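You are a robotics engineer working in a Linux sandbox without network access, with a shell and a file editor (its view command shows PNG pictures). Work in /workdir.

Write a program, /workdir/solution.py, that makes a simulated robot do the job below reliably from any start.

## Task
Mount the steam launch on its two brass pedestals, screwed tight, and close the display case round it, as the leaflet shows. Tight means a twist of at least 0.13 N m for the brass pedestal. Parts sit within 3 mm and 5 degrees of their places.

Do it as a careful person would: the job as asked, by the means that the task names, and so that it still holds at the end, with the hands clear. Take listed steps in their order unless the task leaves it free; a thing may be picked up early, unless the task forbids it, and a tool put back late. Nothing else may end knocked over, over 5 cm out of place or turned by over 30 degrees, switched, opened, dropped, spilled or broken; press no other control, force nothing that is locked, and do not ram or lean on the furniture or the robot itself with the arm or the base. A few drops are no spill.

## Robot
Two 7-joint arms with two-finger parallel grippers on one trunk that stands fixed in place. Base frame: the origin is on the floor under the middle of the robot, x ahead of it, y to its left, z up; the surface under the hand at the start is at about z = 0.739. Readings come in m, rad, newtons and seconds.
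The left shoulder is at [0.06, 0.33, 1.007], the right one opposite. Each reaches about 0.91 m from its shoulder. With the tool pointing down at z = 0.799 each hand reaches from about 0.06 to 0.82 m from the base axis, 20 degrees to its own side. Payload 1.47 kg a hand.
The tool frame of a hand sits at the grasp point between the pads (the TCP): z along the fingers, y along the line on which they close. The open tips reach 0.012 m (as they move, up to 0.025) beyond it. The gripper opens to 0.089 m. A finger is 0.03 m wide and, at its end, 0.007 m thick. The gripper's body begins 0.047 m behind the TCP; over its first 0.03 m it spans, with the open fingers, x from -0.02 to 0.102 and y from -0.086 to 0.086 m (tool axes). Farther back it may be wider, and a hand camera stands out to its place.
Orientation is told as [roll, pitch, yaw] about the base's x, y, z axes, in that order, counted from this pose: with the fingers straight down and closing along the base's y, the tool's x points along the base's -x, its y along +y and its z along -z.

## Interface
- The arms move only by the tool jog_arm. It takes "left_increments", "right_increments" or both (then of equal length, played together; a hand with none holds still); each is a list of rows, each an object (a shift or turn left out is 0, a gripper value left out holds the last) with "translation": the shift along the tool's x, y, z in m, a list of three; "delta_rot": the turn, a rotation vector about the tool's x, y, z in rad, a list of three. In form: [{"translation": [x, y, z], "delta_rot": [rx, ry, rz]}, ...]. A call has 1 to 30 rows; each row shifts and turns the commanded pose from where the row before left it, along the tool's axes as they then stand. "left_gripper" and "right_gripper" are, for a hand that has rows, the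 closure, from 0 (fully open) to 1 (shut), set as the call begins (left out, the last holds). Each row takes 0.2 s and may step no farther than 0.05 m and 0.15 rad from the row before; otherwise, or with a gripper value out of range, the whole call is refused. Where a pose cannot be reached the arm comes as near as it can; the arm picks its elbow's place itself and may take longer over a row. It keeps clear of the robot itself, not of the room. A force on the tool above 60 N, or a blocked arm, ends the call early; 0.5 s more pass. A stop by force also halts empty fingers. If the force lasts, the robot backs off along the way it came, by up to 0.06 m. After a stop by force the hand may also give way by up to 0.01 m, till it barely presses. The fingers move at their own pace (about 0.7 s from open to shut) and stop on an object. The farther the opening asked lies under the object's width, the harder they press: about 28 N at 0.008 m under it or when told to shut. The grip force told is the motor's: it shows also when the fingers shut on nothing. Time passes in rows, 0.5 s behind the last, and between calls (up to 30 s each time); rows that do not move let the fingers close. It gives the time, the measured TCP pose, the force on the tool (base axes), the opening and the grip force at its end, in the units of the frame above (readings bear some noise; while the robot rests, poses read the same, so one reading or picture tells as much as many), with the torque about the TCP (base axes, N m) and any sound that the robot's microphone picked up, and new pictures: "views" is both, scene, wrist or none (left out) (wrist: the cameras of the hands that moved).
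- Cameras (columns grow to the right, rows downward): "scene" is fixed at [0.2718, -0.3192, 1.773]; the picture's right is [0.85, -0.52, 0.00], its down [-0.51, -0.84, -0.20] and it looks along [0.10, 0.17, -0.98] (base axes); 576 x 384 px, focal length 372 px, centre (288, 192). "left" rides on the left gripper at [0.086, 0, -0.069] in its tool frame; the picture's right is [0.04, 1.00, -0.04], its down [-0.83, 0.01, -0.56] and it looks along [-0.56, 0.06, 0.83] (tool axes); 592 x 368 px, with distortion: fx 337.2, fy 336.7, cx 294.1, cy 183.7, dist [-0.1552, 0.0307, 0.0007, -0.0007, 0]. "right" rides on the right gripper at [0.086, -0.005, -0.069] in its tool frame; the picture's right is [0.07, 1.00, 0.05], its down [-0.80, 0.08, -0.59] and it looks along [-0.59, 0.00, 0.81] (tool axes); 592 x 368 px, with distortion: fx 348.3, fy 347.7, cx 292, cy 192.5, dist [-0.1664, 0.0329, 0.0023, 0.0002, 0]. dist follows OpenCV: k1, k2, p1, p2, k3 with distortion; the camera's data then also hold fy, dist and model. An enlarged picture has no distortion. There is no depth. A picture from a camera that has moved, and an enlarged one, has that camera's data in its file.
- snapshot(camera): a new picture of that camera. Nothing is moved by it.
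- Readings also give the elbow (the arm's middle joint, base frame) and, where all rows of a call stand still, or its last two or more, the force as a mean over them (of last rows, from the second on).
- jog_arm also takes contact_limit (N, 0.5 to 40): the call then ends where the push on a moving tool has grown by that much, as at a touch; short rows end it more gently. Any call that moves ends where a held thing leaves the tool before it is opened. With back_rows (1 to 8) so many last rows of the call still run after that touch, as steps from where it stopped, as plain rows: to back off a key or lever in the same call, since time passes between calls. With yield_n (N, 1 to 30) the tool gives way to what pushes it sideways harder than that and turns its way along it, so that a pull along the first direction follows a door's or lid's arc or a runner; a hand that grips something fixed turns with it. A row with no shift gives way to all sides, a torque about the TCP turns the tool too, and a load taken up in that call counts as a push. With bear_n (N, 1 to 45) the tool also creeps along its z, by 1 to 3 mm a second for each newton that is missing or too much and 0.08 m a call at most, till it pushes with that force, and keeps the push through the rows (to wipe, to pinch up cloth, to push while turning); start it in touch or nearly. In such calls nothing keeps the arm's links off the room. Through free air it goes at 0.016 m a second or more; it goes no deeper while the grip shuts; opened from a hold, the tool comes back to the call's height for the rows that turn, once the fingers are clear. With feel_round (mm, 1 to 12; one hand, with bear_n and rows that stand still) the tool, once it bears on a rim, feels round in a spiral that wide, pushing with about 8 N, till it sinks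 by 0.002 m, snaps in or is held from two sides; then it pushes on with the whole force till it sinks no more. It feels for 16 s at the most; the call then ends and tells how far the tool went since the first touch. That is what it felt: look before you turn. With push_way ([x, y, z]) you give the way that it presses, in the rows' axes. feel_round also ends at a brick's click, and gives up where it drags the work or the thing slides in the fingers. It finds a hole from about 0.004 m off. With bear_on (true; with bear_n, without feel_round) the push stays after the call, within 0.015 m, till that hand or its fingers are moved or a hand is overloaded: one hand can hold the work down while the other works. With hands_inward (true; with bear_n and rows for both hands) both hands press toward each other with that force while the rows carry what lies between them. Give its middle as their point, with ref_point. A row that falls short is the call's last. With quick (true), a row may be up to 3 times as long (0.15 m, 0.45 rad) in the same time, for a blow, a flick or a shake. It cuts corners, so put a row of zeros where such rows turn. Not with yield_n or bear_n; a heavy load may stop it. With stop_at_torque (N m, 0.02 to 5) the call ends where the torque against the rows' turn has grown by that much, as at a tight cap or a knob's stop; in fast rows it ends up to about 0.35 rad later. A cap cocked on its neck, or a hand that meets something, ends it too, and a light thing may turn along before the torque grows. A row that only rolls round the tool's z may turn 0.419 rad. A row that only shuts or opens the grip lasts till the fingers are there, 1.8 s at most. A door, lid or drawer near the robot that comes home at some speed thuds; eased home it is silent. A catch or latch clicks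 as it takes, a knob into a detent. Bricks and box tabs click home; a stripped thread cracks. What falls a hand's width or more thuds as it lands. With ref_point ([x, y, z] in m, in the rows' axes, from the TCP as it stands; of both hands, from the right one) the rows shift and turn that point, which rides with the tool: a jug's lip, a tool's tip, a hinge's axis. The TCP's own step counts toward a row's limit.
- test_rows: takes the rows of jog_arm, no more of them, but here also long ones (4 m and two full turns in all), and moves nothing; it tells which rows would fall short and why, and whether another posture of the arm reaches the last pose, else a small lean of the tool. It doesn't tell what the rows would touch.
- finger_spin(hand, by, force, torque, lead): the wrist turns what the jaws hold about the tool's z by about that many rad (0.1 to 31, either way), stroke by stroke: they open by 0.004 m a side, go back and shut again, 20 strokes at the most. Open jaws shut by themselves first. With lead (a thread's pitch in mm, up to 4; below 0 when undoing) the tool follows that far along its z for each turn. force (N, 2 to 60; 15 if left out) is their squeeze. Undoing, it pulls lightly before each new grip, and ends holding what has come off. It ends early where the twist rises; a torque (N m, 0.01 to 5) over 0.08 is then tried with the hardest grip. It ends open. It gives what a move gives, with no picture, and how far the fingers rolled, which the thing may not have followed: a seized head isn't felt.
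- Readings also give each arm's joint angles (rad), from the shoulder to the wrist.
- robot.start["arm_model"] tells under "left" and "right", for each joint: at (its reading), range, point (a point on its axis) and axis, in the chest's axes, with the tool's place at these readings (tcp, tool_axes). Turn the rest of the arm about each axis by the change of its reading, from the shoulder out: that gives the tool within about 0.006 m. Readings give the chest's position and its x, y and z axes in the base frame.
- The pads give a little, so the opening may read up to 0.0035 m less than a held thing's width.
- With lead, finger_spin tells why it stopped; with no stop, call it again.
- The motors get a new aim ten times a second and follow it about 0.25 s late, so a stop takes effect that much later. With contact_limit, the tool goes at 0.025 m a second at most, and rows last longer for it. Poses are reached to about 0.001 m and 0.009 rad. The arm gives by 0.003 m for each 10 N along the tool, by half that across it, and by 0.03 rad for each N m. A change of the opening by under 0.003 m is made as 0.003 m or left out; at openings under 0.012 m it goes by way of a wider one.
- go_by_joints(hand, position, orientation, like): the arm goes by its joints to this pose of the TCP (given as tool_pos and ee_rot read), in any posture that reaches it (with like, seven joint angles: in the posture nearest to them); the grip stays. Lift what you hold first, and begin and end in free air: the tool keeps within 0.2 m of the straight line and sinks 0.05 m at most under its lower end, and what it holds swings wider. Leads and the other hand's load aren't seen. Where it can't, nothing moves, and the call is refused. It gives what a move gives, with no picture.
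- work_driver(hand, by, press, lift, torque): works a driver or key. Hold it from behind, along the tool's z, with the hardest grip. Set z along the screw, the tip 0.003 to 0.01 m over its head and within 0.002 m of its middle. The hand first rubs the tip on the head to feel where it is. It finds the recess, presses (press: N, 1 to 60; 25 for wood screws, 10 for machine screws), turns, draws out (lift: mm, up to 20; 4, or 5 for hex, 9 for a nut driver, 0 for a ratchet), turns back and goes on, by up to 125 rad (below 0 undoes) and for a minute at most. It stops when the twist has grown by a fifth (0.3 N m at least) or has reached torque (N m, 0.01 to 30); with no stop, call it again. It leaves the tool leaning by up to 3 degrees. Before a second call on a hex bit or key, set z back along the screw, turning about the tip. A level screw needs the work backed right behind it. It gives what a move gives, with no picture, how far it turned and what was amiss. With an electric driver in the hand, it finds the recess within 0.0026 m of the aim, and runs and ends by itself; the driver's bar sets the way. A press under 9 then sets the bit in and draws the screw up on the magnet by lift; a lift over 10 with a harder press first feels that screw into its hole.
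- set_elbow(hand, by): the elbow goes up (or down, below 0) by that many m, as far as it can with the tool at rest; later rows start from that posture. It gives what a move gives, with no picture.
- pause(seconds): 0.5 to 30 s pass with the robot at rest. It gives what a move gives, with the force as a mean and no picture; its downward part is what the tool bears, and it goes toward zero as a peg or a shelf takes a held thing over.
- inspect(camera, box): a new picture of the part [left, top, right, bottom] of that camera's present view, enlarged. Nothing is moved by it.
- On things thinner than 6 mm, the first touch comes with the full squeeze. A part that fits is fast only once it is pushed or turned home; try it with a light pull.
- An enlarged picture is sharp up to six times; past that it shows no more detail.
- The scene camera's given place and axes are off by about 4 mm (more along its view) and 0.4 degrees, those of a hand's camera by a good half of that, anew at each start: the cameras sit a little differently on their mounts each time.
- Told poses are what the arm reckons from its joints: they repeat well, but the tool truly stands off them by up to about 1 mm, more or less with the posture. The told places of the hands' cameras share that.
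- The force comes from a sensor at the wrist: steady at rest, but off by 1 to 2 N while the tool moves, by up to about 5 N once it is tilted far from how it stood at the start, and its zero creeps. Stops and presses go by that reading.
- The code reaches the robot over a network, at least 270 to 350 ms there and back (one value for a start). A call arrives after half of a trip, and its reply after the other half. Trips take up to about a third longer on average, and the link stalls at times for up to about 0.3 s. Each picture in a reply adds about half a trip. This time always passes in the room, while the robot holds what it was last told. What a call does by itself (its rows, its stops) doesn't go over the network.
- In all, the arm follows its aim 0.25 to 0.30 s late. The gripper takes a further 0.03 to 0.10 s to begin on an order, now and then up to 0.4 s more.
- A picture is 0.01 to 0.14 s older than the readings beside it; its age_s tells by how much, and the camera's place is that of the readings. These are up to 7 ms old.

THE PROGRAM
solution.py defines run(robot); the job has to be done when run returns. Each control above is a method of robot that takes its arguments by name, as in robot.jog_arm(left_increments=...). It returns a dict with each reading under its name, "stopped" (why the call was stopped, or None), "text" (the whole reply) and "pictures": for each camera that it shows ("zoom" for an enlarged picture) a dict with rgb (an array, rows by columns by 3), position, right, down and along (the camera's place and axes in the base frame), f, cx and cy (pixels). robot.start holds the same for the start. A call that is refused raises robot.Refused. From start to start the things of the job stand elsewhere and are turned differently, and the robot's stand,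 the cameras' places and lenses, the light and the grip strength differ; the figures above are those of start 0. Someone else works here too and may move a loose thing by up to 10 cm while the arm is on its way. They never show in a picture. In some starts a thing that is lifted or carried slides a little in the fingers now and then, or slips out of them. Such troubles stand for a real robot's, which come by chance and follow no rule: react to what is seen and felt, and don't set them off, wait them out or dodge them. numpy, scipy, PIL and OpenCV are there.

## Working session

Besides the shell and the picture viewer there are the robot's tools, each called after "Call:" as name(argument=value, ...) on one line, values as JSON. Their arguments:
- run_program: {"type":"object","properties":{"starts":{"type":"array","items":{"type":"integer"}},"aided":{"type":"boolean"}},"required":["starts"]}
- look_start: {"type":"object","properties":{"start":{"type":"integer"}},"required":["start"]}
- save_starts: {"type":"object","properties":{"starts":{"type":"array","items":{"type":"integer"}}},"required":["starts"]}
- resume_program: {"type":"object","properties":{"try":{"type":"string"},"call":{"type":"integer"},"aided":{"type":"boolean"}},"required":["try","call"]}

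Start 0 reads:
time_s: 0.0
left_tool_pos: [0.4477, 0.1172, 1.0141]
left_ee_rot: [0.0, 0.0, 0.0]
left_contact_force: [0.0, 0.0, 0.0]
left_wrist_torque: [0.0, 0.0, 0.0]
left_grip_width: 0.0888
left_grasp_force: 0.1
left_joint angles: [0.682, -0.119, -0.171, 2.035, -0.021, 1.225, -2.621]
left_elbow: [0.0782, 0.3271, 1.3039]
right_tool_pos: [0.4902, -0.3098, 1.0257]
right_ee_rot: [0.0, 0.0, 0.002]
right_contact_force: [0.0, 0.0, 0.0]
right_wrist_torque: [0.0, 0.0, 0.0]
right_grip_width: 0.0888
right_grasp_force: 0.0
right_joint angles: [1.543, -0.641, -1.176, 2.009, -0.592, 1.438, -2.604]
right_elbow: [0.104, -0.4901, 1.2539]
chest position: [-0.0001, 0.0002, 1.007]
chest axes: [[1.0, 0.0004, 0.0], [-0.0004, 1.0, 0.0], [0.0, 0.0, 1.0]]
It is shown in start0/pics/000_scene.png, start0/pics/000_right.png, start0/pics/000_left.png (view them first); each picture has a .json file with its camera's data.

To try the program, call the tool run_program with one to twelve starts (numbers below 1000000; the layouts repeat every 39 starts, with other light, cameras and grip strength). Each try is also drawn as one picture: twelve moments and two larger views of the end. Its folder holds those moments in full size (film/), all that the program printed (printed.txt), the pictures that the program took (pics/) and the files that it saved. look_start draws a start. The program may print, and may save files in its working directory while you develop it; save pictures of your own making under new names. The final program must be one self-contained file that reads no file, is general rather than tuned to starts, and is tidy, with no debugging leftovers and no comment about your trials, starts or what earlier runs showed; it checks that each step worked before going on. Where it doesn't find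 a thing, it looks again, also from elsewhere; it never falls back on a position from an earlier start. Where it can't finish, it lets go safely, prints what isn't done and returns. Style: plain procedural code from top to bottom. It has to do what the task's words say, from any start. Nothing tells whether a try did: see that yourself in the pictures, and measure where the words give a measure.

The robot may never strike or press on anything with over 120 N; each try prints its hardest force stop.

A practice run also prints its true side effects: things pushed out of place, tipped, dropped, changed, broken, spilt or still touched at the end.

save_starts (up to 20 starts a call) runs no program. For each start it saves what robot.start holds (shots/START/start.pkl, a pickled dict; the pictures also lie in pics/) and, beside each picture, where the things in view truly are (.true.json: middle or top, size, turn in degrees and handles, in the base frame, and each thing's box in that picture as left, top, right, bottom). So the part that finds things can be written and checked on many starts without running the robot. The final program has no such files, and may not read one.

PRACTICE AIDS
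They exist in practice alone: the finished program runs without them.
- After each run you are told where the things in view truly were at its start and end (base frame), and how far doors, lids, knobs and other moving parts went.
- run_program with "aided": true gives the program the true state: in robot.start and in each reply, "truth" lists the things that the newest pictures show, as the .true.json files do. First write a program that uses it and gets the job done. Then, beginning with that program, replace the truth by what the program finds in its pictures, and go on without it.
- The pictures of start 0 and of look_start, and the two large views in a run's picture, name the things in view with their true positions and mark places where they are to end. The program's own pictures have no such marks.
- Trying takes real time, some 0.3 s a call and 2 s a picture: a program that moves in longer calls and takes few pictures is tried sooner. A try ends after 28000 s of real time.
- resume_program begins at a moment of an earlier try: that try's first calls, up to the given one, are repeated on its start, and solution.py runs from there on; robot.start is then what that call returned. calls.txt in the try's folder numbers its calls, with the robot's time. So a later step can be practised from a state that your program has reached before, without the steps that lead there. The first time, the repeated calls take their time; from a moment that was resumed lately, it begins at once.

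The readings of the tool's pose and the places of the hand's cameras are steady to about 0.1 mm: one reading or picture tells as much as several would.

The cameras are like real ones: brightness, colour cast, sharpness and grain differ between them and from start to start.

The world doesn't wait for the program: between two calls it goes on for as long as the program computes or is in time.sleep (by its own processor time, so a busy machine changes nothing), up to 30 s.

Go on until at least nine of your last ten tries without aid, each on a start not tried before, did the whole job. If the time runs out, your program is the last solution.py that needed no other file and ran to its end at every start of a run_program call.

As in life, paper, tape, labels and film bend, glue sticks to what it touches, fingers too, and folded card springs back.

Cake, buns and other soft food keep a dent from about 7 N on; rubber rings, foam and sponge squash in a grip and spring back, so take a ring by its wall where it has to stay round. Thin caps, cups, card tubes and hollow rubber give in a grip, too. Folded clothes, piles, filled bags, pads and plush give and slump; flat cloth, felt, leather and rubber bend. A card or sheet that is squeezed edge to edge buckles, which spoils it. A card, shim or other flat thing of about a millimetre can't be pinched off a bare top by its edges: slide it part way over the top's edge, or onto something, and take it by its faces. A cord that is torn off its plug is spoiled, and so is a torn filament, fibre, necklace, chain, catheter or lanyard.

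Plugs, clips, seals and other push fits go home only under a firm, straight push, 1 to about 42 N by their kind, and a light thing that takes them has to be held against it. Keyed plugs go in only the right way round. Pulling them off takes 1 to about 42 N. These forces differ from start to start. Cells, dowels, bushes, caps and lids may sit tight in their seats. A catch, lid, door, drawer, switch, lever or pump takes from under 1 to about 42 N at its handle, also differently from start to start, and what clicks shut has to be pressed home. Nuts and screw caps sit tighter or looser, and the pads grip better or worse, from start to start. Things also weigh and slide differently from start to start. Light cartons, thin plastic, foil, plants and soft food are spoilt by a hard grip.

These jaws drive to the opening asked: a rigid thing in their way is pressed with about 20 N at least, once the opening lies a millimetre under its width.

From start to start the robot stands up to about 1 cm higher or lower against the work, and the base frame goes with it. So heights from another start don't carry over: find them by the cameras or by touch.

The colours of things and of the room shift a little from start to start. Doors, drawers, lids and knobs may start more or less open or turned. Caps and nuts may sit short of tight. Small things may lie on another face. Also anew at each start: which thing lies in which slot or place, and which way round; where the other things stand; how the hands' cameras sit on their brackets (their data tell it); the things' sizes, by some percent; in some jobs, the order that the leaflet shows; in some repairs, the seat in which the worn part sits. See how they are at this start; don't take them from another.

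```bash
cd /workdir; ls -laR . | head -50; cat start0/pics/*.json; nproc; free -g
```

```text
.:
total 16
drwxr-xr-x  4 agent agent 4096 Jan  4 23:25 .
drwxr-xr-x 22 root  root  4096 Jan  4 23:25 ..
drwxr-xr-x  2 agent agent 4096 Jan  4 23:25 pics
drwxr-xr-x  3 agent agent 4096 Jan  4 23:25 start0

./pics:
total 8
drwxr-xr-x 2 agent agent 4096 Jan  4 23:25 .
drwxr-xr-x 4 agent agent 4096 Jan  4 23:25 ..

./start0:
total 12
drwxr-xr-x 3 agent agent 4096 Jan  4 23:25 .
drwxr-xr-x 4 agent agent 4096 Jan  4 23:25 ..
drwxr-xr-x 2 agent agent 4096 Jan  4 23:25 pics

./start0/pics:
total 924
drwxr-xr-x 2 agent agent   4096 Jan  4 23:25 .
drwxr-xr-x 3 agent agent   4096 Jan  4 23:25 ..
-rw-r--r-- 1 agent agent    276 Jan  1  1970 000_left.json
-rw-r--r-- 1 agent agent 270115 Jan  1  1970 000_left.png
-rw-r--r-- 1 agent agent    275 Jan  1  1970 000_right.json
-rw-r--r-- 1 agent agent 290737 Jan  1  1970 000_right.png
-rw-r--r-- 1 agent agent    198 Jan  1  1970 000_scene.json
-rw-r--r-- 1 agent agent 362962 Jan  1  1970 000_scene.png
{"position": [0.361, 0.1183, 1.0825], "right": [-0.0438, 0.9983, 0.0388], "down": [0.8272, 0.0145, 0.5617], "along": [0.5602, 0.0567, -0.8264], "f": 337.2, "cx": 294.1, "cy": 183.7, "fy": 336.7, "dist": [-0.1552, 0.0307, 0.0007, -0.0007, 0], "model": "radial", "age_s": 0.038}{"position": [0.4038, -0.3155, 1.0949], "right": [-0.0707, 0.9964, -0.0469], "down": [0.804, 0.0847, 0.5885], "along": [0.5903, 0.004, -0.8072], "f": 348.3, "cx": 292.0, "cy": 192.5, "fy": 347.7, "dist": [-0.1664, 0.0329, 0.0023, 0.0002, 0], "model": "radial", "age_s": 0.03}{"position": [0.2718, -0.3192, 1.773], "right": [0.8548, -0.5189, 0.0], "down": [-0.5083, -0.8374, -0.2009], "along": [0.1042, 0.1717, -0.9796], "f": 372.4, "cx": 288.0, "cy": 192.0, "age_s": 0.024}2
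               total        used        free      shared  buff/cache   available
Mem:               3           0           3           0           0           3
Swap:              0           0           0
```

View /workdir/start0/pics/000_scene.png

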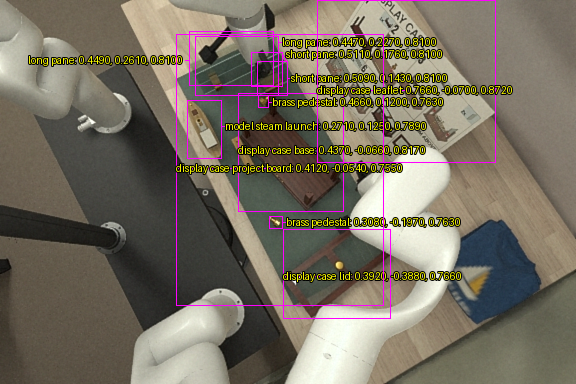

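View /workdir/start0/pics/000_right.png

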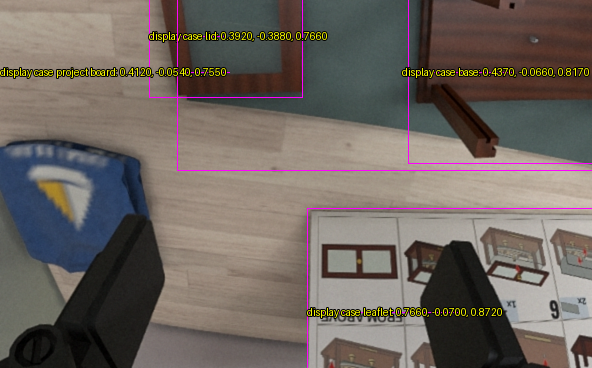

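View /workdir/start0/pics/000_left.png

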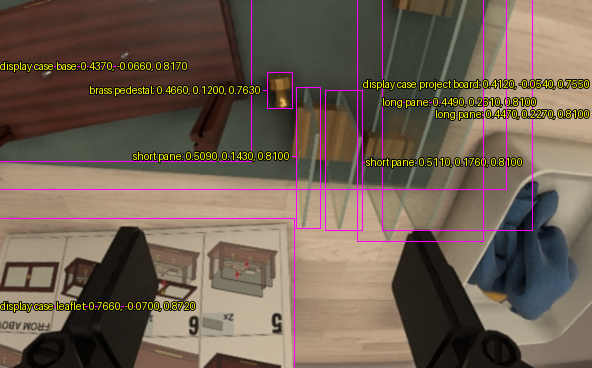

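Call:
save_starts(starts=[0,1,2,3,4,5,6,7,8,9,10,11,12,13,14,15,16,17,18,19])

```text
shots/0: start.pkl, pics/000_scene.true.json, pics/000_right.true.json, pics/000_left.true.json
shots/1: start.pkl, pics/000_scene.true.json, pics/000_right.true.json, pics/000_left.true.json
shots/2: start.pkl, pics/000_scene.true.json, pics/000_right.true.json, pics/000_left.true.json
shots/3: start.pkl, pics/000_scene.true.json, pics/000_right.true.json, pics/000_left.true.json
shots/4: start.pkl, pics/000_scene.true.json, pics/000_right.true.json, pics/000_left.true.json
start 5: the simulator could not run this start; take another
shots/6: start.pkl, pics/000_scene.true.json, pics/000_right.true.json, pics/000_left.true.json
shots/7: start.pkl, pics/000_scene.true.json, pics/000_right.true.json, pics/000_left.true.json
shots/8: start.pkl, pics/000_scene.true.json, pics/000_right.true.json, pics/000_left.true.json
shots/9: start.pkl, pics/000_scene.true.json, pics/000_right.true.json, pics/000_left.true.json
shots/10: start.pkl, pics/000_scene.true.json, pics/000_right.true.json, pics/000_left.true.json
shots/11: start.pkl, pics/000_scene.true.json, pics/000_right.true.json, pics/000_left.true.json
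shots/12: start.pkl, pics/000_scene.true.json, pics/000_right.true.json, pics/000_left.true.json
shots/13: start.pkl, pics/000_scene.true.json, pics/000_right.true.json, pics/000_left.true.json
start 14: the simulator could not run this start; take another
shots/15: start.pkl, pics/000_scene.true.json, pics/000_right.true.json, pics/000_left.true.json
shots/16: start.pkl, pics/000_scene.true.json, pics/000_right.true.json, pics/000_left.true.json
shots/17: start.pkl, pics/000_scene.true.json, pics/000_right.true.json, pics/000_left.true.json
shots/18: start.pkl, pics/000_scene.true.json, pics/000_right.true.json, pics/000_left.true.json
shots/19: start.pkl, pics/000_scene.true.json, pics/000_right.true.json, pics/000_left.true.json
```

Call:
look_start(start=1)

```text
time_s: 0.0
left_tool_pos: [0.3863, 0.5618, 1.0674]
left_ee_rot: [0.0, 0.0, 0.0]
left_contact_force: [0.0, 0.0, 0.0]
left_wrist_torque: [0.0, 0.0, 0.0]
left_grip_width: 0.0888
left_grasp_force: 0.0
left_joint angles: [-0.96, -0.279, 0.295, 2.028, 0.082, 1.384, 2.45]
left_elbow: [0.0539, 0.2941, 1.302]
right_tool_pos: [0.3813, -0.2618, 1.0899]
right_ee_rot: [0.0, 0.0, 0.002]
right_contact_force: [0.0, 0.0, 0.0]
right_wrist_torque: [0.0, 0.0, 0.0]
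right_grip_width: 0.0888
right_grasp_force: 0.1
right_joint angles: [1.101, -0.667, -0.611, 2.143, -0.363, 1.571, -2.543]
right_elbow: [0.0199, -0.475, 1.2639]
chest position: [-0.0002, 0.0001, 1.0069]
chest axes: [[1.0, 0.0005, 0.0], [-0.0005, 1.0, 0.0], [0.0, 0.0, 1.0]]
pictures: runs/002_start1/pics/000_scene.png, runs/002_start1/pics/000_right.png, runs/002_start1/pics/000_left.png
```

```bash
cd /workdir; cat shots/0/pics/000_scene.true.json; echo; cat shots/0/pics/000_left.true.json; echo; python3 -c "
import pickle,pprint
d=pickle.load(open('shots/0/start.pkl','rb'))
for k,v in d.items():
    if k=='pictures':
        for c,p in v.items():
            print(c,{a:(b if a!='rgb' else b.shape) for a,b in p.items()})
    else: print(k,v)
"; python3 -V; pip list 2>/dev/null
```

```text
{"time_s": 0.0, "things": [{"name": "display case base", "centre": [0.437, -0.066, 0.817], "size": [0.288, 0.133, 0.133], "yaw": -80.0, "tilt": 0, "foot_top_z": [0.751, 0.883], "box": [238, 93, 343, 211]}, {"name": "model steam launch", "centre": [0.271, 0.125, 0.789], "size": [0.19, 0.044, 0.077], "yaw": 87.0, "tilt": 0, "foot_top_z": [0.751, 0.827], "box": [187, 100, 221, 158]}, {"name": "display case lid", "centre": [0.392, -0.388, 0.766], "size": [0.28, 0.125, 0.031], "yaw": 6.0, "tilt": 0, "foot_top_z": [0.751, 0.782], "box": [283, 229, 390, 318]}, {"name": "long pane", "centre": [0.449, 0.261, 0.81], "size": [0.245, 0.003, 0.111], "yaw": -3.0, "tilt": 1, "foot_top_z": [0.754, 0.865], "box": [189, 31, 273, 85]}, {"name": "short pane", "centre": [0.511, 0.176, 0.81], "size": [0.09, 0.003, 0.111], "yaw": -3.0, "tilt": 1, "foot_top_z": [0.754, 0.865], "box": [251, 52, 282, 86]}, {"name": "long pane", "centre": [0.447, 0.227, 0.81], "size": [0.245, 0.003, 0.111], "yaw": -3.0, "tilt":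 1, "foot_top_z": [0.754, 0.865], "box": [195, 36, 278, 95]}, {"name": "short pane", "centre": [0.509, 0.143, 0.81], "size": [0.09, 0.003, 0.111], "yaw": -3.0, "tilt": 0, "foot_top_z": [0.754, 0.865], "box": [257, 61, 287, 95]}, {"name": "brass pedestal", "centre": [0.466, 0.12, 0.763], "size": [0.025, 0.025, 0.03], "yaw": 97.0, "tilt": 90, "foot_top_z": [0.747, 0.778], "box": [258, 95, 268, 107]}, {"name": "brass pedestal", "centre": [0.308, -0.197, 0.763], "size": [0.025, 0.025, 0.03], "yaw": 23.0, "tilt": 90, "foot_top_z": [0.747, 0.778], "box": [269, 216, 282, 228]}, {"name": "display case project board", "centre": [0.412, -0.054, 0.755], "size": [0.739, 0.313, 0.032], "yaw": -93.0, "tilt": 0, "foot_top_z": [0.739, 0.772], "box": [176, 34, 383, 305]}, {"name": "display case leaflet", "centre": [0.766, -0.07, 0.872], "size": [0.42, 0.193, 0.265], "yaw": -85.0, "tilt": 0, "foot_top_z": [0.739, 1.005], "box": [317, 0, 495, 162]}]}
{"time_s": 0.0, "things": [{"name": "display case base", "centre": [0.437, -0.066, 0.817], "size": [0.288, 0.133, 0.133], "yaw": -80.0, "tilt": 0, "foot_top_z": [0.751, 0.883], "box": [-18, -29, 251, 161]}, {"name": "model steam launch", "centre": [0.271, 0.125, 0.789], "size": [0.19, 0.044, 0.077], "yaw": 87.0, "tilt": 0, "foot_top_z": [0.751, 0.827]}, {"name": "display case lid", "centre": [0.392, -0.388, 0.766], "size": [0.28, 0.125, 0.031], "yaw": 6.0, "tilt": 0, "foot_top_z": [0.751, 0.782]}, {"name": "long pane", "centre": [0.449, 0.261, 0.81], "size": [0.245, 0.003, 0.111], "yaw": -3.0, "tilt": 1, "foot_top_z": [0.754, 0.865], "box": [382, -27, 532, 230]}, {"name": "short pane", "centre": [0.511, 0.176, 0.81], "size": [0.09, 0.003, 0.111], "yaw": -3.0, "tilt": 1, "foot_top_z": [0.754, 0.865], "box": [325, 90, 362, 230]}, {"name": "long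 pane", "centre": [0.447, 0.227, 0.81], "size": [0.245, 0.003, 0.111], "yaw": -3.0, "tilt": 1, "foot_top_z": [0.754, 0.865], "box": [357, -28, 483, 241]}, {"name": "short pane", "centre": [0.509, 0.143, 0.81], "size": [0.09, 0.003, 0.111], "yaw": -3.0, "tilt": 0, "foot_top_z": [0.754, 0.865], "box": [296, 87, 320, 228]}, {"name": "brass pedestal", "centre": [0.466, 0.12, 0.763], "size": [0.025, 0.025, 0.03], "yaw": 97.0, "tilt": 90, "foot_top_z": [0.747, 0.778], "box": [267, 72, 292, 108]}, {"name": "brass pedestal", "centre": [0.308, -0.197, 0.763], "size": [0.025, 0.025, 0.03], "yaw": 23.0, "tilt": 90, "foot_top_z": [0.747, 0.778]}, {"name": "display case project board", "centre": [0.412, -0.054, 0.755], "size": [0.739, 0.313, 0.032], "yaw": -93.0, "tilt": 0, "foot_top_z": [0.739, 0.772], "box": [-19, -17, 506, 189]}, {"name": "display case leaflet", "centre": [0.766, -0.07, 0.872], "size": [0.42, 0.193, 0.265], "yaw": -85.0, "tilt": 0, "foot_top_z": [0.739, 1.005], "box": [-18, 218, 294, 397]}]}
stopped None
text time_s: 0.0
left_tool_pos: [0.4477, 0.1172, 1.0141]
left_ee_rot: [0.0, 0.0, 0.0]
left_contact_force: [0.0, 0.0, 0.0]
left_wrist_torque: [0.0, 0.0, 0.0]
left_grip_width: 0.0888
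left_grasp_force: 0.1
left_joint angles: [0.682, -0.119, -0.171, 2.035, -0.021, 1.225, -2.621]
left_elbow: [0.0782, 0.3271, 1.3039]
right_tool_pos: [0.4902, -0.3098, 1.0257]
right_ee_rot: [0.0, 0.0, 0.002]
right_contact_force: [0.0, 0.0, 0.0]
right_wrist_torque: [0.0, 0.0, 0.0]
right_grip_width: 0.0888
right_grasp_force: 0.0
right_joint angles: [1.543, -0.641, -1.176, 2.009, -0.592, 1.438, -2.604]
right_elbow: [0.104, -0.4901, 1.2539]
chest position: [-0.0001, 0.0002, 1.007]
chest axes: [[1.0, 0.0004, 0.0], [-0.0004, 1.0, 0.0], [0.0, 0.0, 1.0]]
time_s 0.0
left_tool_pos [0.4477, 0.1172, 1.0141]
left_ee_rot [0.0, 0.0, 0.0]
left_contact_force [0.0, 0.0, 0.0]
left_wrist_torque [0.0, 0.0, 0.0]
left_grip_width 0.0888
left_grasp_force 0.1
left_joint angles [0.682, -0.119, -0.171, 2.035, -0.021, 1.225, -2.621]
left_elbow [0.0782, 0.3271, 1.3039]
right_tool_pos [0.4902, -0.3098, 1.0257]
right_ee_rot [0.0, 0.0, 0.002]
right_contact_force [0.0, 0.0, 0.0]
right_wrist_torque [0.0, 0.0, 0.0]
right_grip_width 0.0888
right_grasp_force 0.0
right_joint angles [1.543, -0.641, -1.176, 2.009, -0.592, 1.438, -2.604]
right_elbow [0.104, -0.4901, 1.2539]
chest position [-0.0001, 0.0002, 1.007]
chest axes [[1.0, 0.0004, 0.0], [-0.0004, 1.0, 0.0], [0.0, 0.0, 1.0]]
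scene {'position': array([ 0.2718, -0.3192,  1.773 ]), 'right': array([ 0.8548, -0.5189,  0.    ]), 'down': array([-0.5083, -0.8374, -0.2009]), 'along': array([ 0.1042,  0.1717, -0.9796]), 'f': 372.4, 'cx': 288.0, 'cy': 192.0, 'age_s': 0.024, 'rgb': (384, 576, 3)}
right {'position': array([ 0.4038, -0.3155,  1.0949]), 'right': array([-0.0707,  0.9964, -0.0469]), 'down': array([0.804 , 0.0847, 0.5885]), 'along': array([ 0.5903,  0.004 , -0.8072]), 'f': 348.3, 'cx': 292.0, 'cy': 192.5, 'fy': 347.7, 'dist': array([-0.1664,  0.0329,  0.0023,  0.0002,  0.    ]), 'model': 'radial', 'age_s': 0.03, 'rgb': (368, 592, 3)}
left {'position': array([0.361 , 0.1183, 1.0825]), 'right': array([-0.0438,  0.9983,  0.0388]), 'down': array([0.8272, 0.0145, 0.5617]), 'along': array([ 0.5602,  0.0567, -0.8264]), 'f': 337.2, 'cx': 294.1, 'cy': 183.7, 'fy': 336.7, 'dist': array([-0.1552,  0.0307,  0.0007, -0.0007,  0.    ]), 'model': 'radial', 'age_s': 0.038, 'rgb': (368, 592, 3)}
arm_model {'left': {'at': [0.6819, -0.11921, -0.17034, 2.03436, -0.02164, 1.22452, -2.62148], 'range': [[-3.05433, 3.05433], [-2.02458, 2.05949], [-3.05433, 3.05433], [-0.05236, 3.15905], [-3.05433, 3.05433], [-1.65806, 3.10669], [-3.05433, 3.05433]], 'point': [[0.06, 0.33, 0.0], [0.06, 0.33, 0.0], [0.033, 0.352, 0.2909], [0.0784, 0.3265, 0.2971], [0.3817, 0.1548, 0.2538], [0.3817, 0.1548, 0.2538], [0.4477, 0.117, 0.1568]], 'axis': [[0.0, 0.0, -1.0], [0.6303, 0.7764, 0.0], [0.0923, -0.0749, -0.9929], [0.4905, 0.8712, -0.0202], [-0.8164, 0.4674, 0.3392], [0.497, 0.8678, 0.0002], [-0.0003, -0.0001, 1.0]], 'slides': [False, False, False, False, False, False, False], 'tcp': [0.4477, 0.117, 0.007], 'tool_axes': [[-1.0, 0.0, -0.0003], [0.0, 1.0, 0.0001], [0.0003, 0.0001, -1.0]]}, 'right': {'at': [1.5427, -0.64123, -1.17688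, 2.00835, -0.59167, 1.43885, -2.60386], 'range': [[-3.05433, 3.05433], [-2.02458, 2.05949], [-3.05433, 3.05433], [-0.05236, 3.15905], [-3.05433, 3.05433], [-1.65806, 3.10669], [-3.05433, 3.05433]], 'point': [[0.06, -0.33, 0.0], [0.06, -0.33, 0.0], [0.0551, -0.5052, 0.2348], [0.104, -0.4904, 0.2468], [0.4249, -0.349, 0.2656], [0.4249, -0.349, 0.2656], [0.4902, -0.3101, 0.1686]], 'axis': [[0.0, 0.0, 1.0], [-0.9996, 0.028, 0.0], [-0.0168, -0.598, 0.8013], [-0.3629, 0.7504, 0.5524], [0.851, 0.5084, -0.1316], [-0.5129, 0.8584, -0.0006], [0.0003, -0.0006, -1.0]], 'slides': [False, False, False, False, False, False, False], 'tcp': [0.4902, -0.3102, 0.0188], 'tool_axes': [[-1.0, -0.0008, -0.0003], [-0.0008, 1.0, -0.0006], [0.0003, -0.0006, -1.0]]}}
Python 3.13.15
```

Call:
save_starts(starts=[20,21,22,23,24,25,26,27,28,29,30,31,32,33,34,35,36,37,38])

```text
shots/20: start.pkl, pics/000_scene.true.json, pics/000_right.true.json, pics/000_left.true.json
shots/21: start.pkl, pics/000_scene.true.json, pics/000_right.true.json, pics/000_left.true.json
shots/22: start.pkl, pics/000_scene.true.json, pics/000_right.true.json, pics/000_left.true.json
shots/23: start.pkl, pics/000_scene.true.json, pics/000_right.true.json, pics/000_left.true.json
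shots/24: start.pkl, pics/000_scene.true.json, pics/000_right.true.json, pics/000_left.true.json
shots/25: start.pkl, pics/000_scene.true.json, pics/000_right.true.json, pics/000_left.true.json
shots/26: start.pkl, pics/000_scene.true.json, pics/000_right.true.json, pics/000_left.true.json
shots/27: start.pkl, pics/000_scene.true.json, pics/000_right.true.json, pics/000_left.true.json
shots/28: start.pkl, pics/000_scene.true.json, pics/000_right.true.json, pics/000_left.true.json
shots/29: start.pkl, pics/000_scene.true.json, pics/000_right.true.json, pics/000_left.true.json
shots/30: start.pkl, pics/000_scene.true.json, pics/000_right.true.json, pics/000_left.true.json
shots/31: start.pkl, pics/000_scene.true.json, pics/000_right.true.json, pics/000_left.true.json
shots/32: start.pkl, pics/000_scene.true.json, pics/000_right.true.json, pics/000_left.true.json
shots/33: start.pkl, pics/000_scene.true.json, pics/000_right.true.json, pics/000_left.true.json
shots/34: start.pkl, pics/000_scene.true.json, pics/000_right.true.json, pics/000_left.true.json
shots/35: start.pkl, pics/000_scene.true.json, pics/000_right.true.json, pics/000_left.true.json
shots/36: start.pkl, pics/000_scene.true.json, pics/000_right.true.json, pics/000_left.true.json
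shots/37: start.pkl, pics/000_scene.true.json, pics/000_right.true.json, pics/000_left.true.json
shots/38: start.pkl, pics/000_scene.true.json, pics/000_right.true.json, pics/000_left.true.json
```

```bash
cd /workdir; mkdir -p dev; cat > dev/mont.py <<'E'
import sys
from PIL import Image, ImageDraw
def mont(files,out,cols=3,scale=1.0,labels=None):
    ims=[Image.open(f).convert('RGB') if isinstance(f,str) else Image.fromarray(f) for f in files]
    w=int(max(i.width for i in ims)*scale);h=int(max(i.height for i in ims)*scale)
    rows=(len(ims)+cols-1)//cols
    M=Image.new('RGB',(w*cols,h*rows))
    for k,i in enumerate(ims):
        i=i.resize((int(i.width*scale),int(i.height*scale)),Image.LANCZOS)
        d=ImageDraw.Draw(i)
        d.text((2,2),str(labels[k]) if labels else (files[k][-40:] if isinstance(files[k],str) else str(k)),fill=(255,255,0))
        M.paste(i,((k%cols)*w,(k//cols)*h))
    M.save(out)
if __name__=='__main__':
    mont(sys.argv[4:],sys.argv[1],int(sys.argv[2]),float(sys.argv[3]))
E
python3 dev/mont.py /tmp/m.png 3 1 $(for i in 0 1 2 3 4 6 7 8 9; do echo shots/$i/pics/000_scene.png; done)
python3 - <<'E'
import json,os,pickle
for i in range(39):
    if not os.path.exists(f'shots/{i}/start.pkl'): continue
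    t=json.load(open(f'shots/{i}/pics/000_scene.true.json'))['things']
    d=pickle.load(open(f'shots/{i}/start.pkl','rb'))
    if i<5:
        print(i,d['left_tool_pos'],d['right_tool_pos'],d['pictures']['scene']['position'])
        for o in t: print('   ',o['name'],o['centre'],o['size'],o['yaw'],o['tilt'],o['foot_top_z'])
E
```

```text
0 [0.4477, 0.1172, 1.0141] [0.4902, -0.3098, 1.0257] [ 0.2718 -0.3192  1.773 ]
    display case base [0.437, -0.066, 0.817] [0.288, 0.133, 0.133] -80.0 0 [0.751, 0.883]
    model steam launch [0.271, 0.125, 0.789] [0.19, 0.044, 0.077] 87.0 0 [0.751, 0.827]
    display case lid [0.392, -0.388, 0.766] [0.28, 0.125, 0.031] 6.0 0 [0.751, 0.782]
    long pane [0.449, 0.261, 0.81] [0.245, 0.003, 0.111] -3.0 1 [0.754, 0.865]
    short pane [0.511, 0.176, 0.81] [0.09, 0.003, 0.111] -3.0 1 [0.754, 0.865]
    long pane [0.447, 0.227, 0.81] [0.245, 0.003, 0.111] -3.0 1 [0.754, 0.865]
    short pane [0.509, 0.143, 0.81] [0.09, 0.003, 0.111] -3.0 0 [0.754, 0.865]
    brass pedestal [0.466, 0.12, 0.763] [0.025, 0.025, 0.03] 97.0 90 [0.747, 0.778]
    brass pedestal [0.308, -0.197, 0.763] [0.025, 0.025, 0.03] 23.0 90 [0.747, 0.778]
    display case project board [0.412, -0.054, 0.755] [0.739, 0.313, 0.032] -93.0 0 [0.739, 0.772]
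    display case leaflet [0.766, -0.07, 0.872] [0.42, 0.193, 0.265] -85.0 0 [0.739, 1.005]
1 [0.3863, 0.5618, 1.0674] [0.3813, -0.2618, 1.0899] [0.2413 0.5996 1.7435]
    display case base [0.571, -0.05, 0.828] [0.291, 0.134, 0.134] -96.0 0 [0.761, 0.895]
    model steam launch [0.438, 0.121, 0.783] [0.193, 0.045, 0.078] -138.0 56 [0.743, 0.824]
    display case lid [0.516, -0.354, 0.777] [0.284, 0.126, 0.032] 77.0 0 [0.761, 0.793]
    long pane [0.615, 0.268, 0.821] [0.248, 0.003, 0.112] -13.0 1 [0.765, 0.877]
    short pane [0.662, 0.174, 0.821] [0.091, 0.003, 0.112] -13.0 1 [0.765, 0.877]
    long pane [0.607, 0.235, 0.821] [0.248, 0.003, 0.112] -13.0 1 [0.765, 0.877]
    short pane [0.654, 0.14, 0.821] [0.091, 0.003, 0.112] -13.0 1 [0.765, 0.877]
    brass pedestal [0.433, -0.128, 0.773] [0.025, 0.025, 0.031] 105.0 90 [0.758, 0.788]
    brass pedestal [0.405, -0.306, 0.773] [0.025, 0.025, 0.031] 68.0 90 [0.758, 0.788]
    display case project board [0.524, -0.039, 0.766] [0.747, 0.316, 0.033] -103.0 0 [0.749, 0.782]
2 [0.3549, 0.2967, 1.097] [0.3859, -0.0658, 1.0964] [0.1674 0.7901 1.8712]
    display case base [0.517, 0.122, 0.809] [0.284, 0.131, 0.131] -81.0 0 [0.744, 0.875]
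    model steam launch [0.278, 0.094, 0.771] [0.188, 0.044, 0.076] 105.0 0 [0.733, 0.808]
    display case lid [0.43, -0.168, 0.759] [0.276, 0.123, 0.031] -174.0 0 [0.744, 0.775]
    long pane [0.454, 0.421, 0.802] [0.242, 0.003, 0.109] 3.0 1 [0.748, 0.857]
    short pane [0.523, 0.344, 0.802] [0.089, 0.003, 0.109] 3.0 1 [0.748, 0.857]
    long pane [0.455, 0.387, 0.802] [0.242, 0.003, 0.109] 3.0 1 [0.748, 0.857]
    short pane [0.524, 0.312, 0.802] [0.089, 0.003, 0.109] 3.0 0 [0.748, 0.857]
    brass pedestal [0.316, 0.241, 0.756] [0.024, 0.024, 0.03] 74.0 90 [0.741, 0.771]
    brass pedestal [0.363, -0.027, 0.759] [0.024, 0.024, 0.03] 153.0 0 [0.744, 0.774]
    display case project board [0.45, 0.108, 0.749] [0.729, 0.308, 0.032] -87.0 0 [0.733, 0.765]
3 [0.4237, 0.1851, 1.0572] [0.4424, -0.1354, 1.0368] [0.2779 0.6962 1.4151]
    display case base [0.621, 0.051, 0.815] [0.3, 0.138, 0.138] -72.0 0 [0.746, 0.885]
    model steam launch [0.412, 0.113, 0.769] [0.199, 0.046, 0.08] 76.0 56 [0.728, 0.811]
    display case lid [0.622, -0.261, 0.763] [0.292, 0.13, 0.033] 21.0 0 [0.746, 0.779]
    long pane [0.514, 0.371, 0.808] [0.256, 0.003, 0.116] 13.0 1 [0.75, 0.866]
    short pane [0.6, 0.305, 0.808] [0.094, 0.003, 0.116] 13.0 1 [0.75, 0.866]
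    long pane [0.522, 0.337, 0.808] [0.256, 0.003, 0.116] 13.0 1 [0.75, 0.866]
    short pane [0.608, 0.271, 0.808] [0.094, 0.003, 0.116] 13.0 0 [0.75, 0.866]
    brass pedestal [0.445, -0.057, 0.759] [0.026, 0.026, 0.032] 71.0 90 [0.743, 0.774]
    brass pedestal [0.569, -0.097, 0.759] [0.026, 0.026, 0.032] -2.0 90 [0.743, 0.774]
    display case project board [0.568, 0.045, 0.751] [0.771, 0.326, 0.034] -77.0 0 [0.734, 0.768]
4 [0.3839, 0.2584, 1.1017] [0.4429, -0.1338, 1.0229] [-0.225   0.9786  2.1105]
    display case base [0.552, 0.135, 0.824] [0.302, 0.139, 0.139] -99.0 0 [0.755, 0.894]
    model steam launch [0.363, 0.029, 0.795] [0.2, 0.047, 0.08] -96.0 0 [0.755, 0.835]
    display case lid [0.597, -0.212, 0.771] [0.294, 0.131, 0.033] 107.0 0 [0.755, 0.788]
    long pane [0.521, 0.453, 0.817] [0.257, 0.003, 0.116] 1.0 0 [0.759, 0.875]
    short pane [0.592, 0.371, 0.817] [0.094, 0.003, 0.116] 1.0 1 [0.759, 0.875]
    long pane [0.521, 0.418, 0.817] [0.257, 0.003, 0.116] 1.0 1 [0.759, 0.875]
    short pane [0.593, 0.335, 0.817] [0.094, 0.003, 0.116] 1.0 1 [0.759, 0.875]
    brass pedestal [0.35, 0.251, 0.767] [0.026, 0.026, 0.032] -23.0 90 [0.752, 0.783]
    brass pedestal [0.462, -0.192, 0.767] [0.026, 0.026, 0.032] -17.0 90 [0.752, 0.783]
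    display case project board [0.509, 0.122, 0.76] [0.774, 0.328, 0.034] -89.0 0 [0.743, 0.777]
```

View /tmp/m.png

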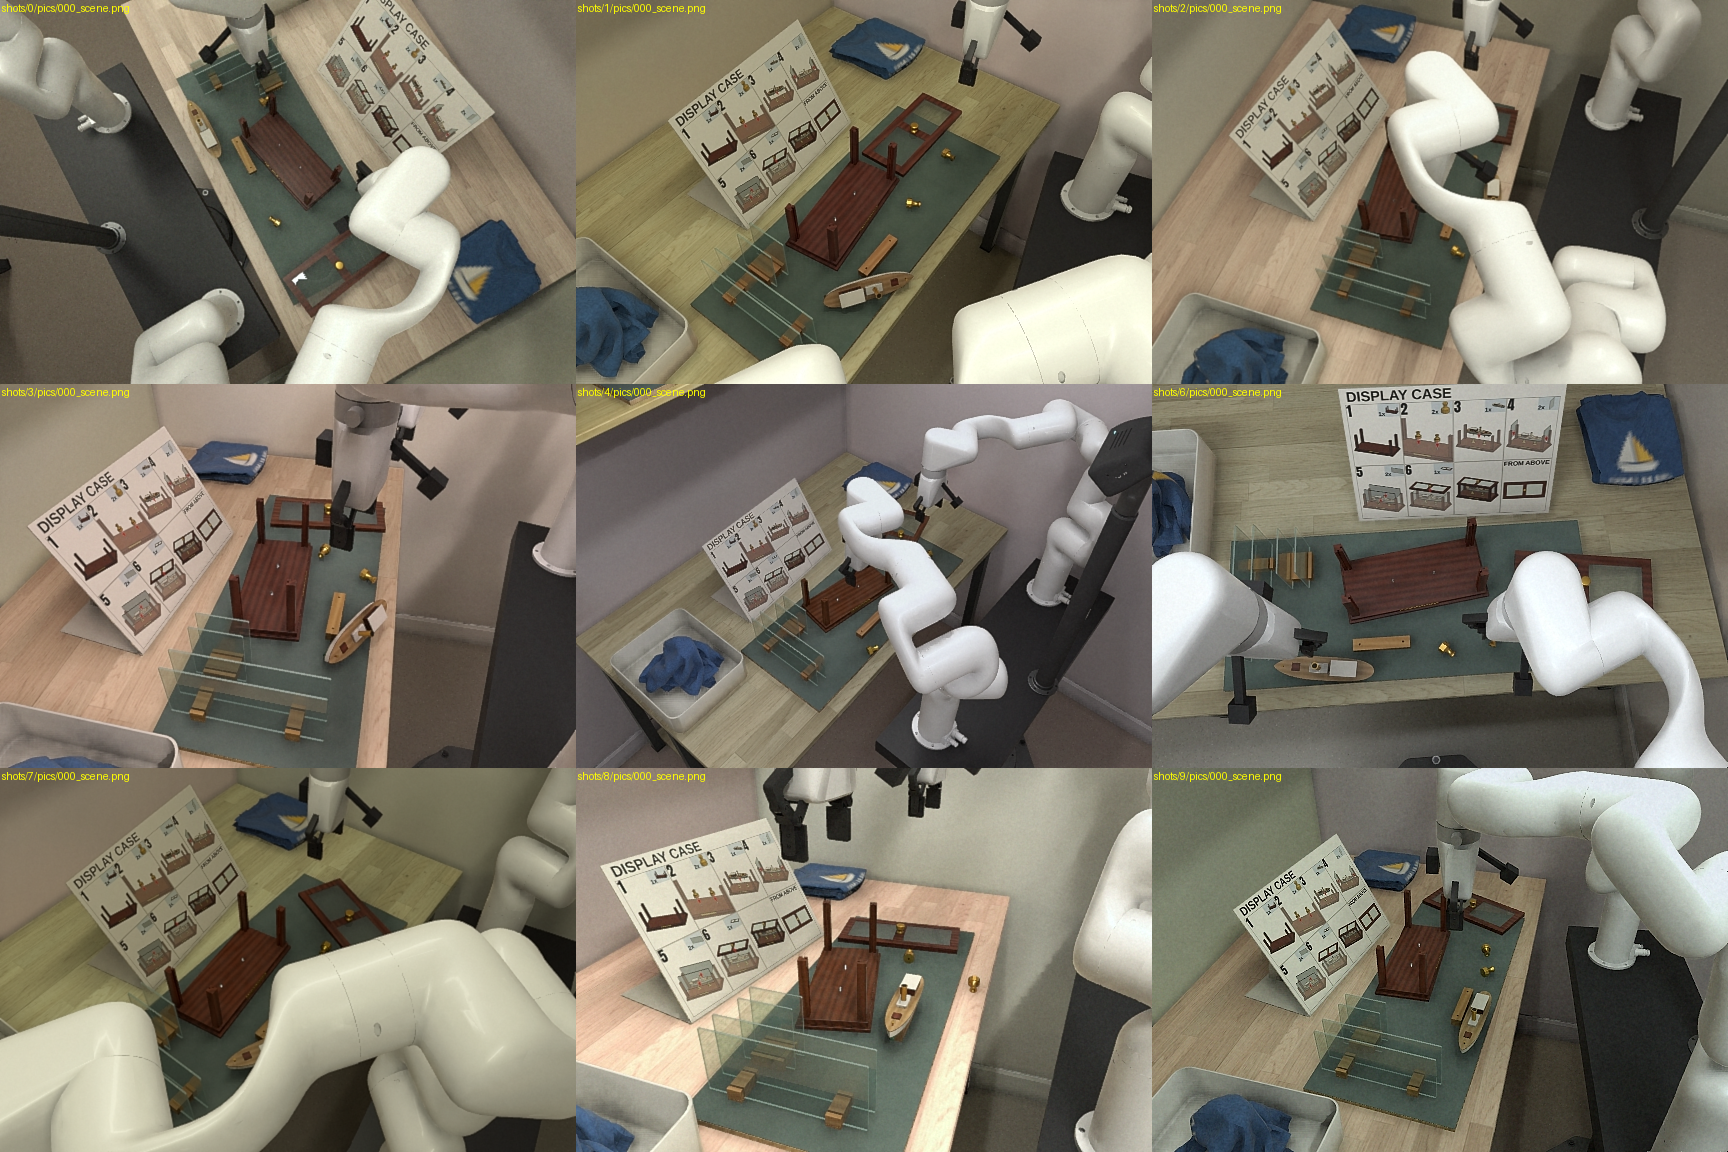

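```bash
cd /workdir; python3 - <<'E'
import json,os,pickle
for i in range(39):
    if not os.path.exists(f'shots/{i}/start.pkl'): continue
    t=json.load(open(f'shots/{i}/pics/000_scene.true.json'))['things']
    s=f'{i:2d} '
    for n in ['display case base','model steam launch','brass pedestal','display case lid','display case leaflet','long pane']:
        for o in t:
            if o['name']==n:
                c=o['centre']
                s+=f"|{n.split()[-1][:3]} {c[0]:.2f},{c[1]:+.2f} y{o['yaw']:+4.0f}"
                if n in('model steam launch','brass pedestal'): s+=f" t{o['tilt']:3d} z{c[2]-zb:.3f}"
                if n=='display case lid': s+=f" t{o['tilt']}"
                if n=='display case base': zb=o['foot_top_z'][0]; s+=f" L{o['size'][0]:.3f} z{zb:.3f}"
                if n=='long pane':break
    print(s)
E
```

```text
 0 |bas 0.44,-0.07 y -80 L0.288 z0.751|lau 0.27,+0.12 y +87 t  0 z0.038|ped 0.47,+0.12 y +97 t 90 z0.012|ped 0.31,-0.20 y +23 t 90 z0.012|lid 0.39,-0.39 y  +6 t0|lea 0.77,-0.07 y -85|pan 0.45,+0.26 y  -3
 1 |bas 0.57,-0.05 y -96 L0.291 z0.761|lau 0.44,+0.12 y-138 t 56 z0.022|ped 0.43,-0.13 y+105 t 90 z0.012|ped 0.41,-0.31 y +68 t 90 z0.012|lid 0.52,-0.35 y +77 t0|pan 0.61,+0.27 y -13
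 2 |bas 0.52,+0.12 y -81 L0.284 z0.744|lau 0.28,+0.09 y+105 t  0 z0.027|ped 0.32,+0.24 y +74 t 90 z0.012|ped 0.36,-0.03 y+153 t  0 z0.015|lid 0.43,-0.17 y-174 t0|pan 0.45,+0.42 y  +3
 3 |bas 0.62,+0.05 y -72 L0.300 z0.746|lau 0.41,+0.11 y +76 t 56 z0.023|ped 0.45,-0.06 y +71 t 90 z0.013|ped 0.57,-0.10 y  -2 t 90 z0.013|lid 0.62,-0.26 y +21 t0|pan 0.51,+0.37 y +13
 4 |bas 0.55,+0.14 y -99 L0.302 z0.755|lau 0.36,+0.03 y -96 t  0 z0.040|ped 0.35,+0.25 y -23 t 90 z0.012|ped 0.46,-0.19 y -17 t 90 z0.012|lid 0.60,-0.21 y+107 t0|pan 0.52,+0.45 y  +1
 6 |bas 0.60,+0.08 y -76 L0.295 z0.752|lau 0.40,+0.24 y +90 t  0 z0.040|ped 0.45,+0.00 y -36 t 90 z0.013|ped 0.48,-0.09 y +73 t 90 z0.013|lid 0.60,-0.28 y -91 t0|lea 0.85,+0.01 y -85|pan 0.54,+0.41 y  +6
 7 |bas 0.55,+0.05 y -91 L0.298 z0.759|lau 0.37,+0.19 y +53 t  0 z0.040|ped 0.32,-0.06 y +49 t 90 z0.012|ped 0.41,-0.12 y  +3 t 90 z0.012|lid 0.40,-0.24 y+147 t0|lea 0.79,-0.04 y -90|pan 0.56,+0.36 y  -9
 8 |bas 0.56,+0.17 y+111 L0.281 z0.758|lau 0.42,+0.22 y +98 t  0 z0.043|ped 0.34,+0.04 y-162 t104 z0.000|ped 0.49,+0.00 y +19 t 90 z0.012|lid 0.56,-0.10 y-166 t0|pan 0.48,+0.49 y  +8
 9 |bas 0.58,-0.24 y -95 L0.297 z0.746|lau 0.42,+0.00 y +77 t  0 z0.039|ped 0.39,-0.21 y -55 t 90 z0.012|ped 0.40,-0.29 y  +9 t 90 z0.012|lid 0.45,-0.52 y+149 t0|pan 0.61,+0.17 y -11
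10 |bas 0.57,+0.06 y+123 L0.287 z0.754|lau 0.40,+0.09 y+102 t  0 z0.044|ped 0.33,+0.12 y +46 t 90 z0.012|ped 0.44,-0.19 y -70 t 90 z0.012|lid 0.58,-0.24 y +26 t0|lea 0.78,+0.22 y -74|pan 0.44,+0.36 y +12
11 |bas 0.52,+0.04 y +51 L0.302 z0.746|lau 0.33,+0.13 y +66 t  0 z0.040|ped 0.30,-0.03 y -72 t 90 z0.013|ped 0.38,-0.11 y -67 t  0 z0.016|lid 0.47,-0.29 y -95 t0|lea 0.79,+0.03 y -89|pan 0.50,+0.37 y  -4
12 |bas 0.65,+0.06 y -94 L0.296 z0.751|lau 0.52,+0.02 y +61 t 78 z0.022|ped 0.39,-0.01 y +87 t 90 z0.000|ped 0.48,-0.10 y +93 t 90 z0.012|lid 0.48,-0.25 y  -2 t0|pan 0.63,+0.38 y  -5
13 |bas 0.57,-0.04 y -85 L0.294 z0.760|lau 0.41,+0.02 y +97 t  0 z0.045|ped 0.36,-0.14 y  +8 t 90 z0.012|ped 0.44,-0.18 y +92 t  0 z0.015|lid 0.59,-0.33 y-143 t0|pan 0.48,+0.30 y  +7
15 |bas 0.49,-0.07 y -79 L0.286 z0.751|lau 0.27,+0.16 y +52 t 75 z0.018|ped 0.27,-0.11 y +64 t 90 z0.011|ped 0.36,-0.19 y +68 t 90 z0.011|lid 0.42,-0.31 y-173 t0|lea 0.75,-0.15 y -93|pan 0.46,+0.26 y  -3
16 |bas 0.54,+0.02 y -82 L0.298 z0.760|lau 0.31,+0.07 y +87 t  0 z0.040|ped 0.45,-0.11 y+109 t 90 z0.013|ped 0.40,-0.15 y+127 t  0 z0.016|lid 0.52,-0.33 y+161 t0|lea 0.78,+0.01 y -77|pan 0.43,+0.33 y +11
17 |bas 0.58,+0.08 y+113 L0.299 z0.747|lau 0.32,+0.10 y -68 t  0 z0.028|ped 0.37,-0.08 y -54 t 90 z0.013|ped 0.54,-0.13 y -53 t 90 z0.013|lid 0.57,-0.23 y +12 t0|lea 0.82,+0.17 y -91|pan 0.46,+0.35 y +12
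18 |bas 0.57,-0.11 y +72 L0.298 z0.755|lau 0.40,+0.12 y-143 t  0 z0.040|ped 0.34,-0.10 y -68 t 90 z0.013|ped 0.44,-0.18 y +42 t 90 z0.013|lid 0.42,-0.40 y -80 t0|pan 0.59,+0.26 y -13
19 |bas 0.52,-0.01 y -77 L0.286 z0.759|lau 0.36,+0.05 y+101 t  0 z0.044|ped 0.27,-0.03 y-169 t104 z0.000|ped 0.43,-0.15 y +38 t 90 z0.012|lid 0.50,-0.27 y-160 t0|lea 0.75,+0.10 y -88|pan 0.42,+0.33 y +11
20 |bas 0.56,+0.04 y +88 L0.287 z0.742|lau 0.34,+0.19 y -85 t  0 z0.039|ped 0.41,-0.01 y -18 t 90 z0.012|ped 0.43,-0.15 y -62 t 90 z0.012|lid 0.45,-0.32 y +68 t0|pan 0.49,+0.36 y  +3
21 |bas 0.59,-0.06 y-103 L0.297 z0.748|lau 0.43,+0.08 y-128 t 77 z0.022|ped 0.33,-0.07 y+177 t  0 z0.004|ped 0.45,-0.20 y +20 t 90 z0.012|lid 0.44,-0.40 y+154 t0|pan 0.61,+0.26 y -12
22 |bas 0.66,-0.08 y +80 L0.287 z0.753|lau 0.49,+0.03 y +95 t  0 z0.038|ped 0.44,-0.12 y -66 t 90 z0.012|ped 0.47,-0.24 y+161 t  0 z0.015|lid 0.56,-0.41 y -34 t0|pan 0.66,+0.21 y -10
23 |bas 0.61,-0.02 y -93 L0.284 z0.751|lau 0.48,+0.15 y-145 t 55 z0.021|ped 0.39,+0.02 y -32 t 90 z0.001|ped 0.45,-0.11 y-103 t  0 z0.015|lid 0.52,-0.33 y -92 t0|pan 0.66,+0.30 y -14
24 |bas 0.58,-0.10 y-105 L0.288 z0.745|lau 0.46,+0.01 y-117 t  0 z0.044|ped 0.38,-0.17 y +88 t 90 z0.012|ped 0.43,-0.25 y +13 t 90 z0.012|lid 0.49,-0.35 y+177 t0|pan 0.61,+0.19 y -11
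25 |bas 0.50,+0.03 y +89 L0.292 z0.755|lau 0.35,+0.25 y  -2 t  0 z0.038|ped 0.31,-0.05 y +44 t 90 z0.012|ped 0.34,-0.09 y  -4 t 90 z0.012|lid 0.45,-0.31 y-178 t0|pan 0.47,+0.36 y  -1
26 |bas 0.49,+0.01 y +95 L0.292 z0.749|lau 0.29,+0.14 y-149 t 78 z0.021|ped 0.24,-0.01 y-113 t 90 z0.000|ped 0.40,-0.14 y +30 t 90 z0.012|lid 0.40,-0.32 y -85 t0|lea 0.75,-0.00 y -91|pan 0.43,+0.34 y  +3
27 |bas 0.66,-0.19 y -96 L0.301 z0.758|lau 0.42,-0.04 y-122 t 56 z0.024|ped 0.54,-0.19 y -65 t 90 z0.013|ped 0.50,-0.30 y -39 t 90 z0.013|lid 0.55,-0.50 y+152 t0|pan 0.59,+0.16 y  -5
28 |bas 0.57,+0.17 y -84 L0.291 z0.754|lau 0.34,+0.21 y -68 t  0 z0.039|ped 0.39,+0.03 y +34 t 90 z0.012|ped 0.48,-0.01 y -49 t 90 z0.012|lid 0.57,-0.13 y +43 t0|pan 0.45,+0.48 y +12
29 |bas 0.66,+0.06 y +76 L0.285 z0.749|lau 0.49,+0.07 y+101 t  0 z0.044|ped 0.44,-0.07 y-149 t 76 z0.004|ped 0.72,-0.14 y -13 t 90 z0.012|lid 0.60,-0.31 y -65 t0|pan 0.55,+0.34 y +11
30 |bas 0.56,+0.07 y -65 L0.299 z0.760|lau 0.39,-0.04 y -82 t  0 z0.040|ped 0.45,+0.01 y +33 t 90 z0.012|ped 0.50,-0.10 y +67 t 90 z0.012|lid 0.61,-0.27 y -67 t0|pan 0.49,+0.39 y +10
31 |bas 0.63,-0.02 y -85 L0.295 z0.757|lau 0.47,+0.19 y -47 t  0 z0.039|ped 0.48,-0.06 y +91 t 90 z0.012|ped 0.52,-0.16 y +97 t 90 z0.012|lid 0.62,-0.34 y-100 t0|pan 0.63,+0.33 y  -5
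32 |bas 0.53,+0.23 y -69 L0.293 z0.750|lau 0.31,+0.30 y +96 t  0 z0.039|ped 0.41,+0.13 y +28 t 90 z0.012|ped 0.44,+0.06 y+108 t 90 z0.012|lid 0.59,-0.11 y+125 t0|pan 0.42,+0.53 y +13
33 |bas 0.48,-0.02 y -83 L0.296 z0.745|lau 0.30,+0.00 y +83 t  0 z0.039|ped 0.25,-0.18 y+103 t 90 z0.012|ped 0.35,-0.20 y +50 t 90 z0.012|lid 0.45,-0.39 y -35 t0|lea 0.76,-0.07 y -92|pan 0.44,+0.28 y  -2
34 |bas 0.49,+0.09 y +80 L0.295 z0.756|lau 0.29,+0.17 y -96 t  0 z0.039|ped 0.28,-0.03 y -29 t 90 z0.012|ped 0.53,-0.11 y +10 t 90 z0.012|lid 0.44,-0.23 y+178 t0|pan 0.43,+0.40 y  +4
35 |bas 0.54,-0.08 y -96 L0.288 z0.758|lau 0.38,+0.12 y -40 t  0 z0.039|ped 0.42,-0.20 y+110 t 90 z0.012|ped 0.38,-0.23 y +49 t  0 z0.016|lid 0.46,-0.39 y-127 t0|pan 0.53,+0.24 y  -6
36 |bas 0.62,+0.20 y -86 L0.286 z0.751|lau 0.39,+0.33 y+127 t 42 z0.025|ped 0.42,+0.17 y -16 t 90 z0.012|ped 0.54,+0.05 y -36 t 90 z0.012|lid 0.60,-0.14 y-154 t0|pan 0.52,+0.52 y +10
37 |bas 0.55,+0.02 y -93 L0.295 z0.753|lau 0.39,+0.19 y -80 t  3 z0.042|ped 0.32,-0.07 y-136 t 76 z0.004|ped 0.45,-0.14 y +42 t 90 z0.012|lid 0.51,-0.30 y-164 t0|lea 0.82,-0.08 y -99|pan 0.49,+0.35 y  +2
38 |bas 0.56,+0.07 y -97 L0.288 z0.750|lau 0.40,+0.16 y +98 t  0 z0.039|ped 0.32,+0.16 y-179 t104 z0.000|ped 0.48,-0.12 y  +6 t 90 z0.012|lid 0.60,-0.29 y +17 t0|pan 0.51,+0.37 y  +7
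```

```bash
cd /workdir; python3 -c "
import numpy,scipy,cv2,PIL;print(numpy.__version__,scipy.__version__,cv2.__version__,PIL.__version__)
import pkgutil;print([m.name for m in pkgutil.iter_modules() if 'site-packages' in str(m.module_finder)])"; which gcc g++ cc
```

```text
2.3.5 1.16.1 4.12.0 12.3.0
['OpenGL', 'PIL', 'absl', 'etils', 'fsspec', 'glfw', 'importlib_resources', 'mujoco', 'numpy', 'scipy', 'typing_extensions', 'zipp']which: no gcc in (/usr/local/sbin:/usr/local/bin:/usr/sbin:/usr/bin:/sbin:/bin)
which: no g++ in (/usr/local/sbin:/usr/local/bin:/usr/sbin:/usr/bin:/sbin:/bin)
which: no cc in (/usr/local/sbin:/usr/local/bin:/usr/sbin:/usr/bin:/sbin:/bin)
```

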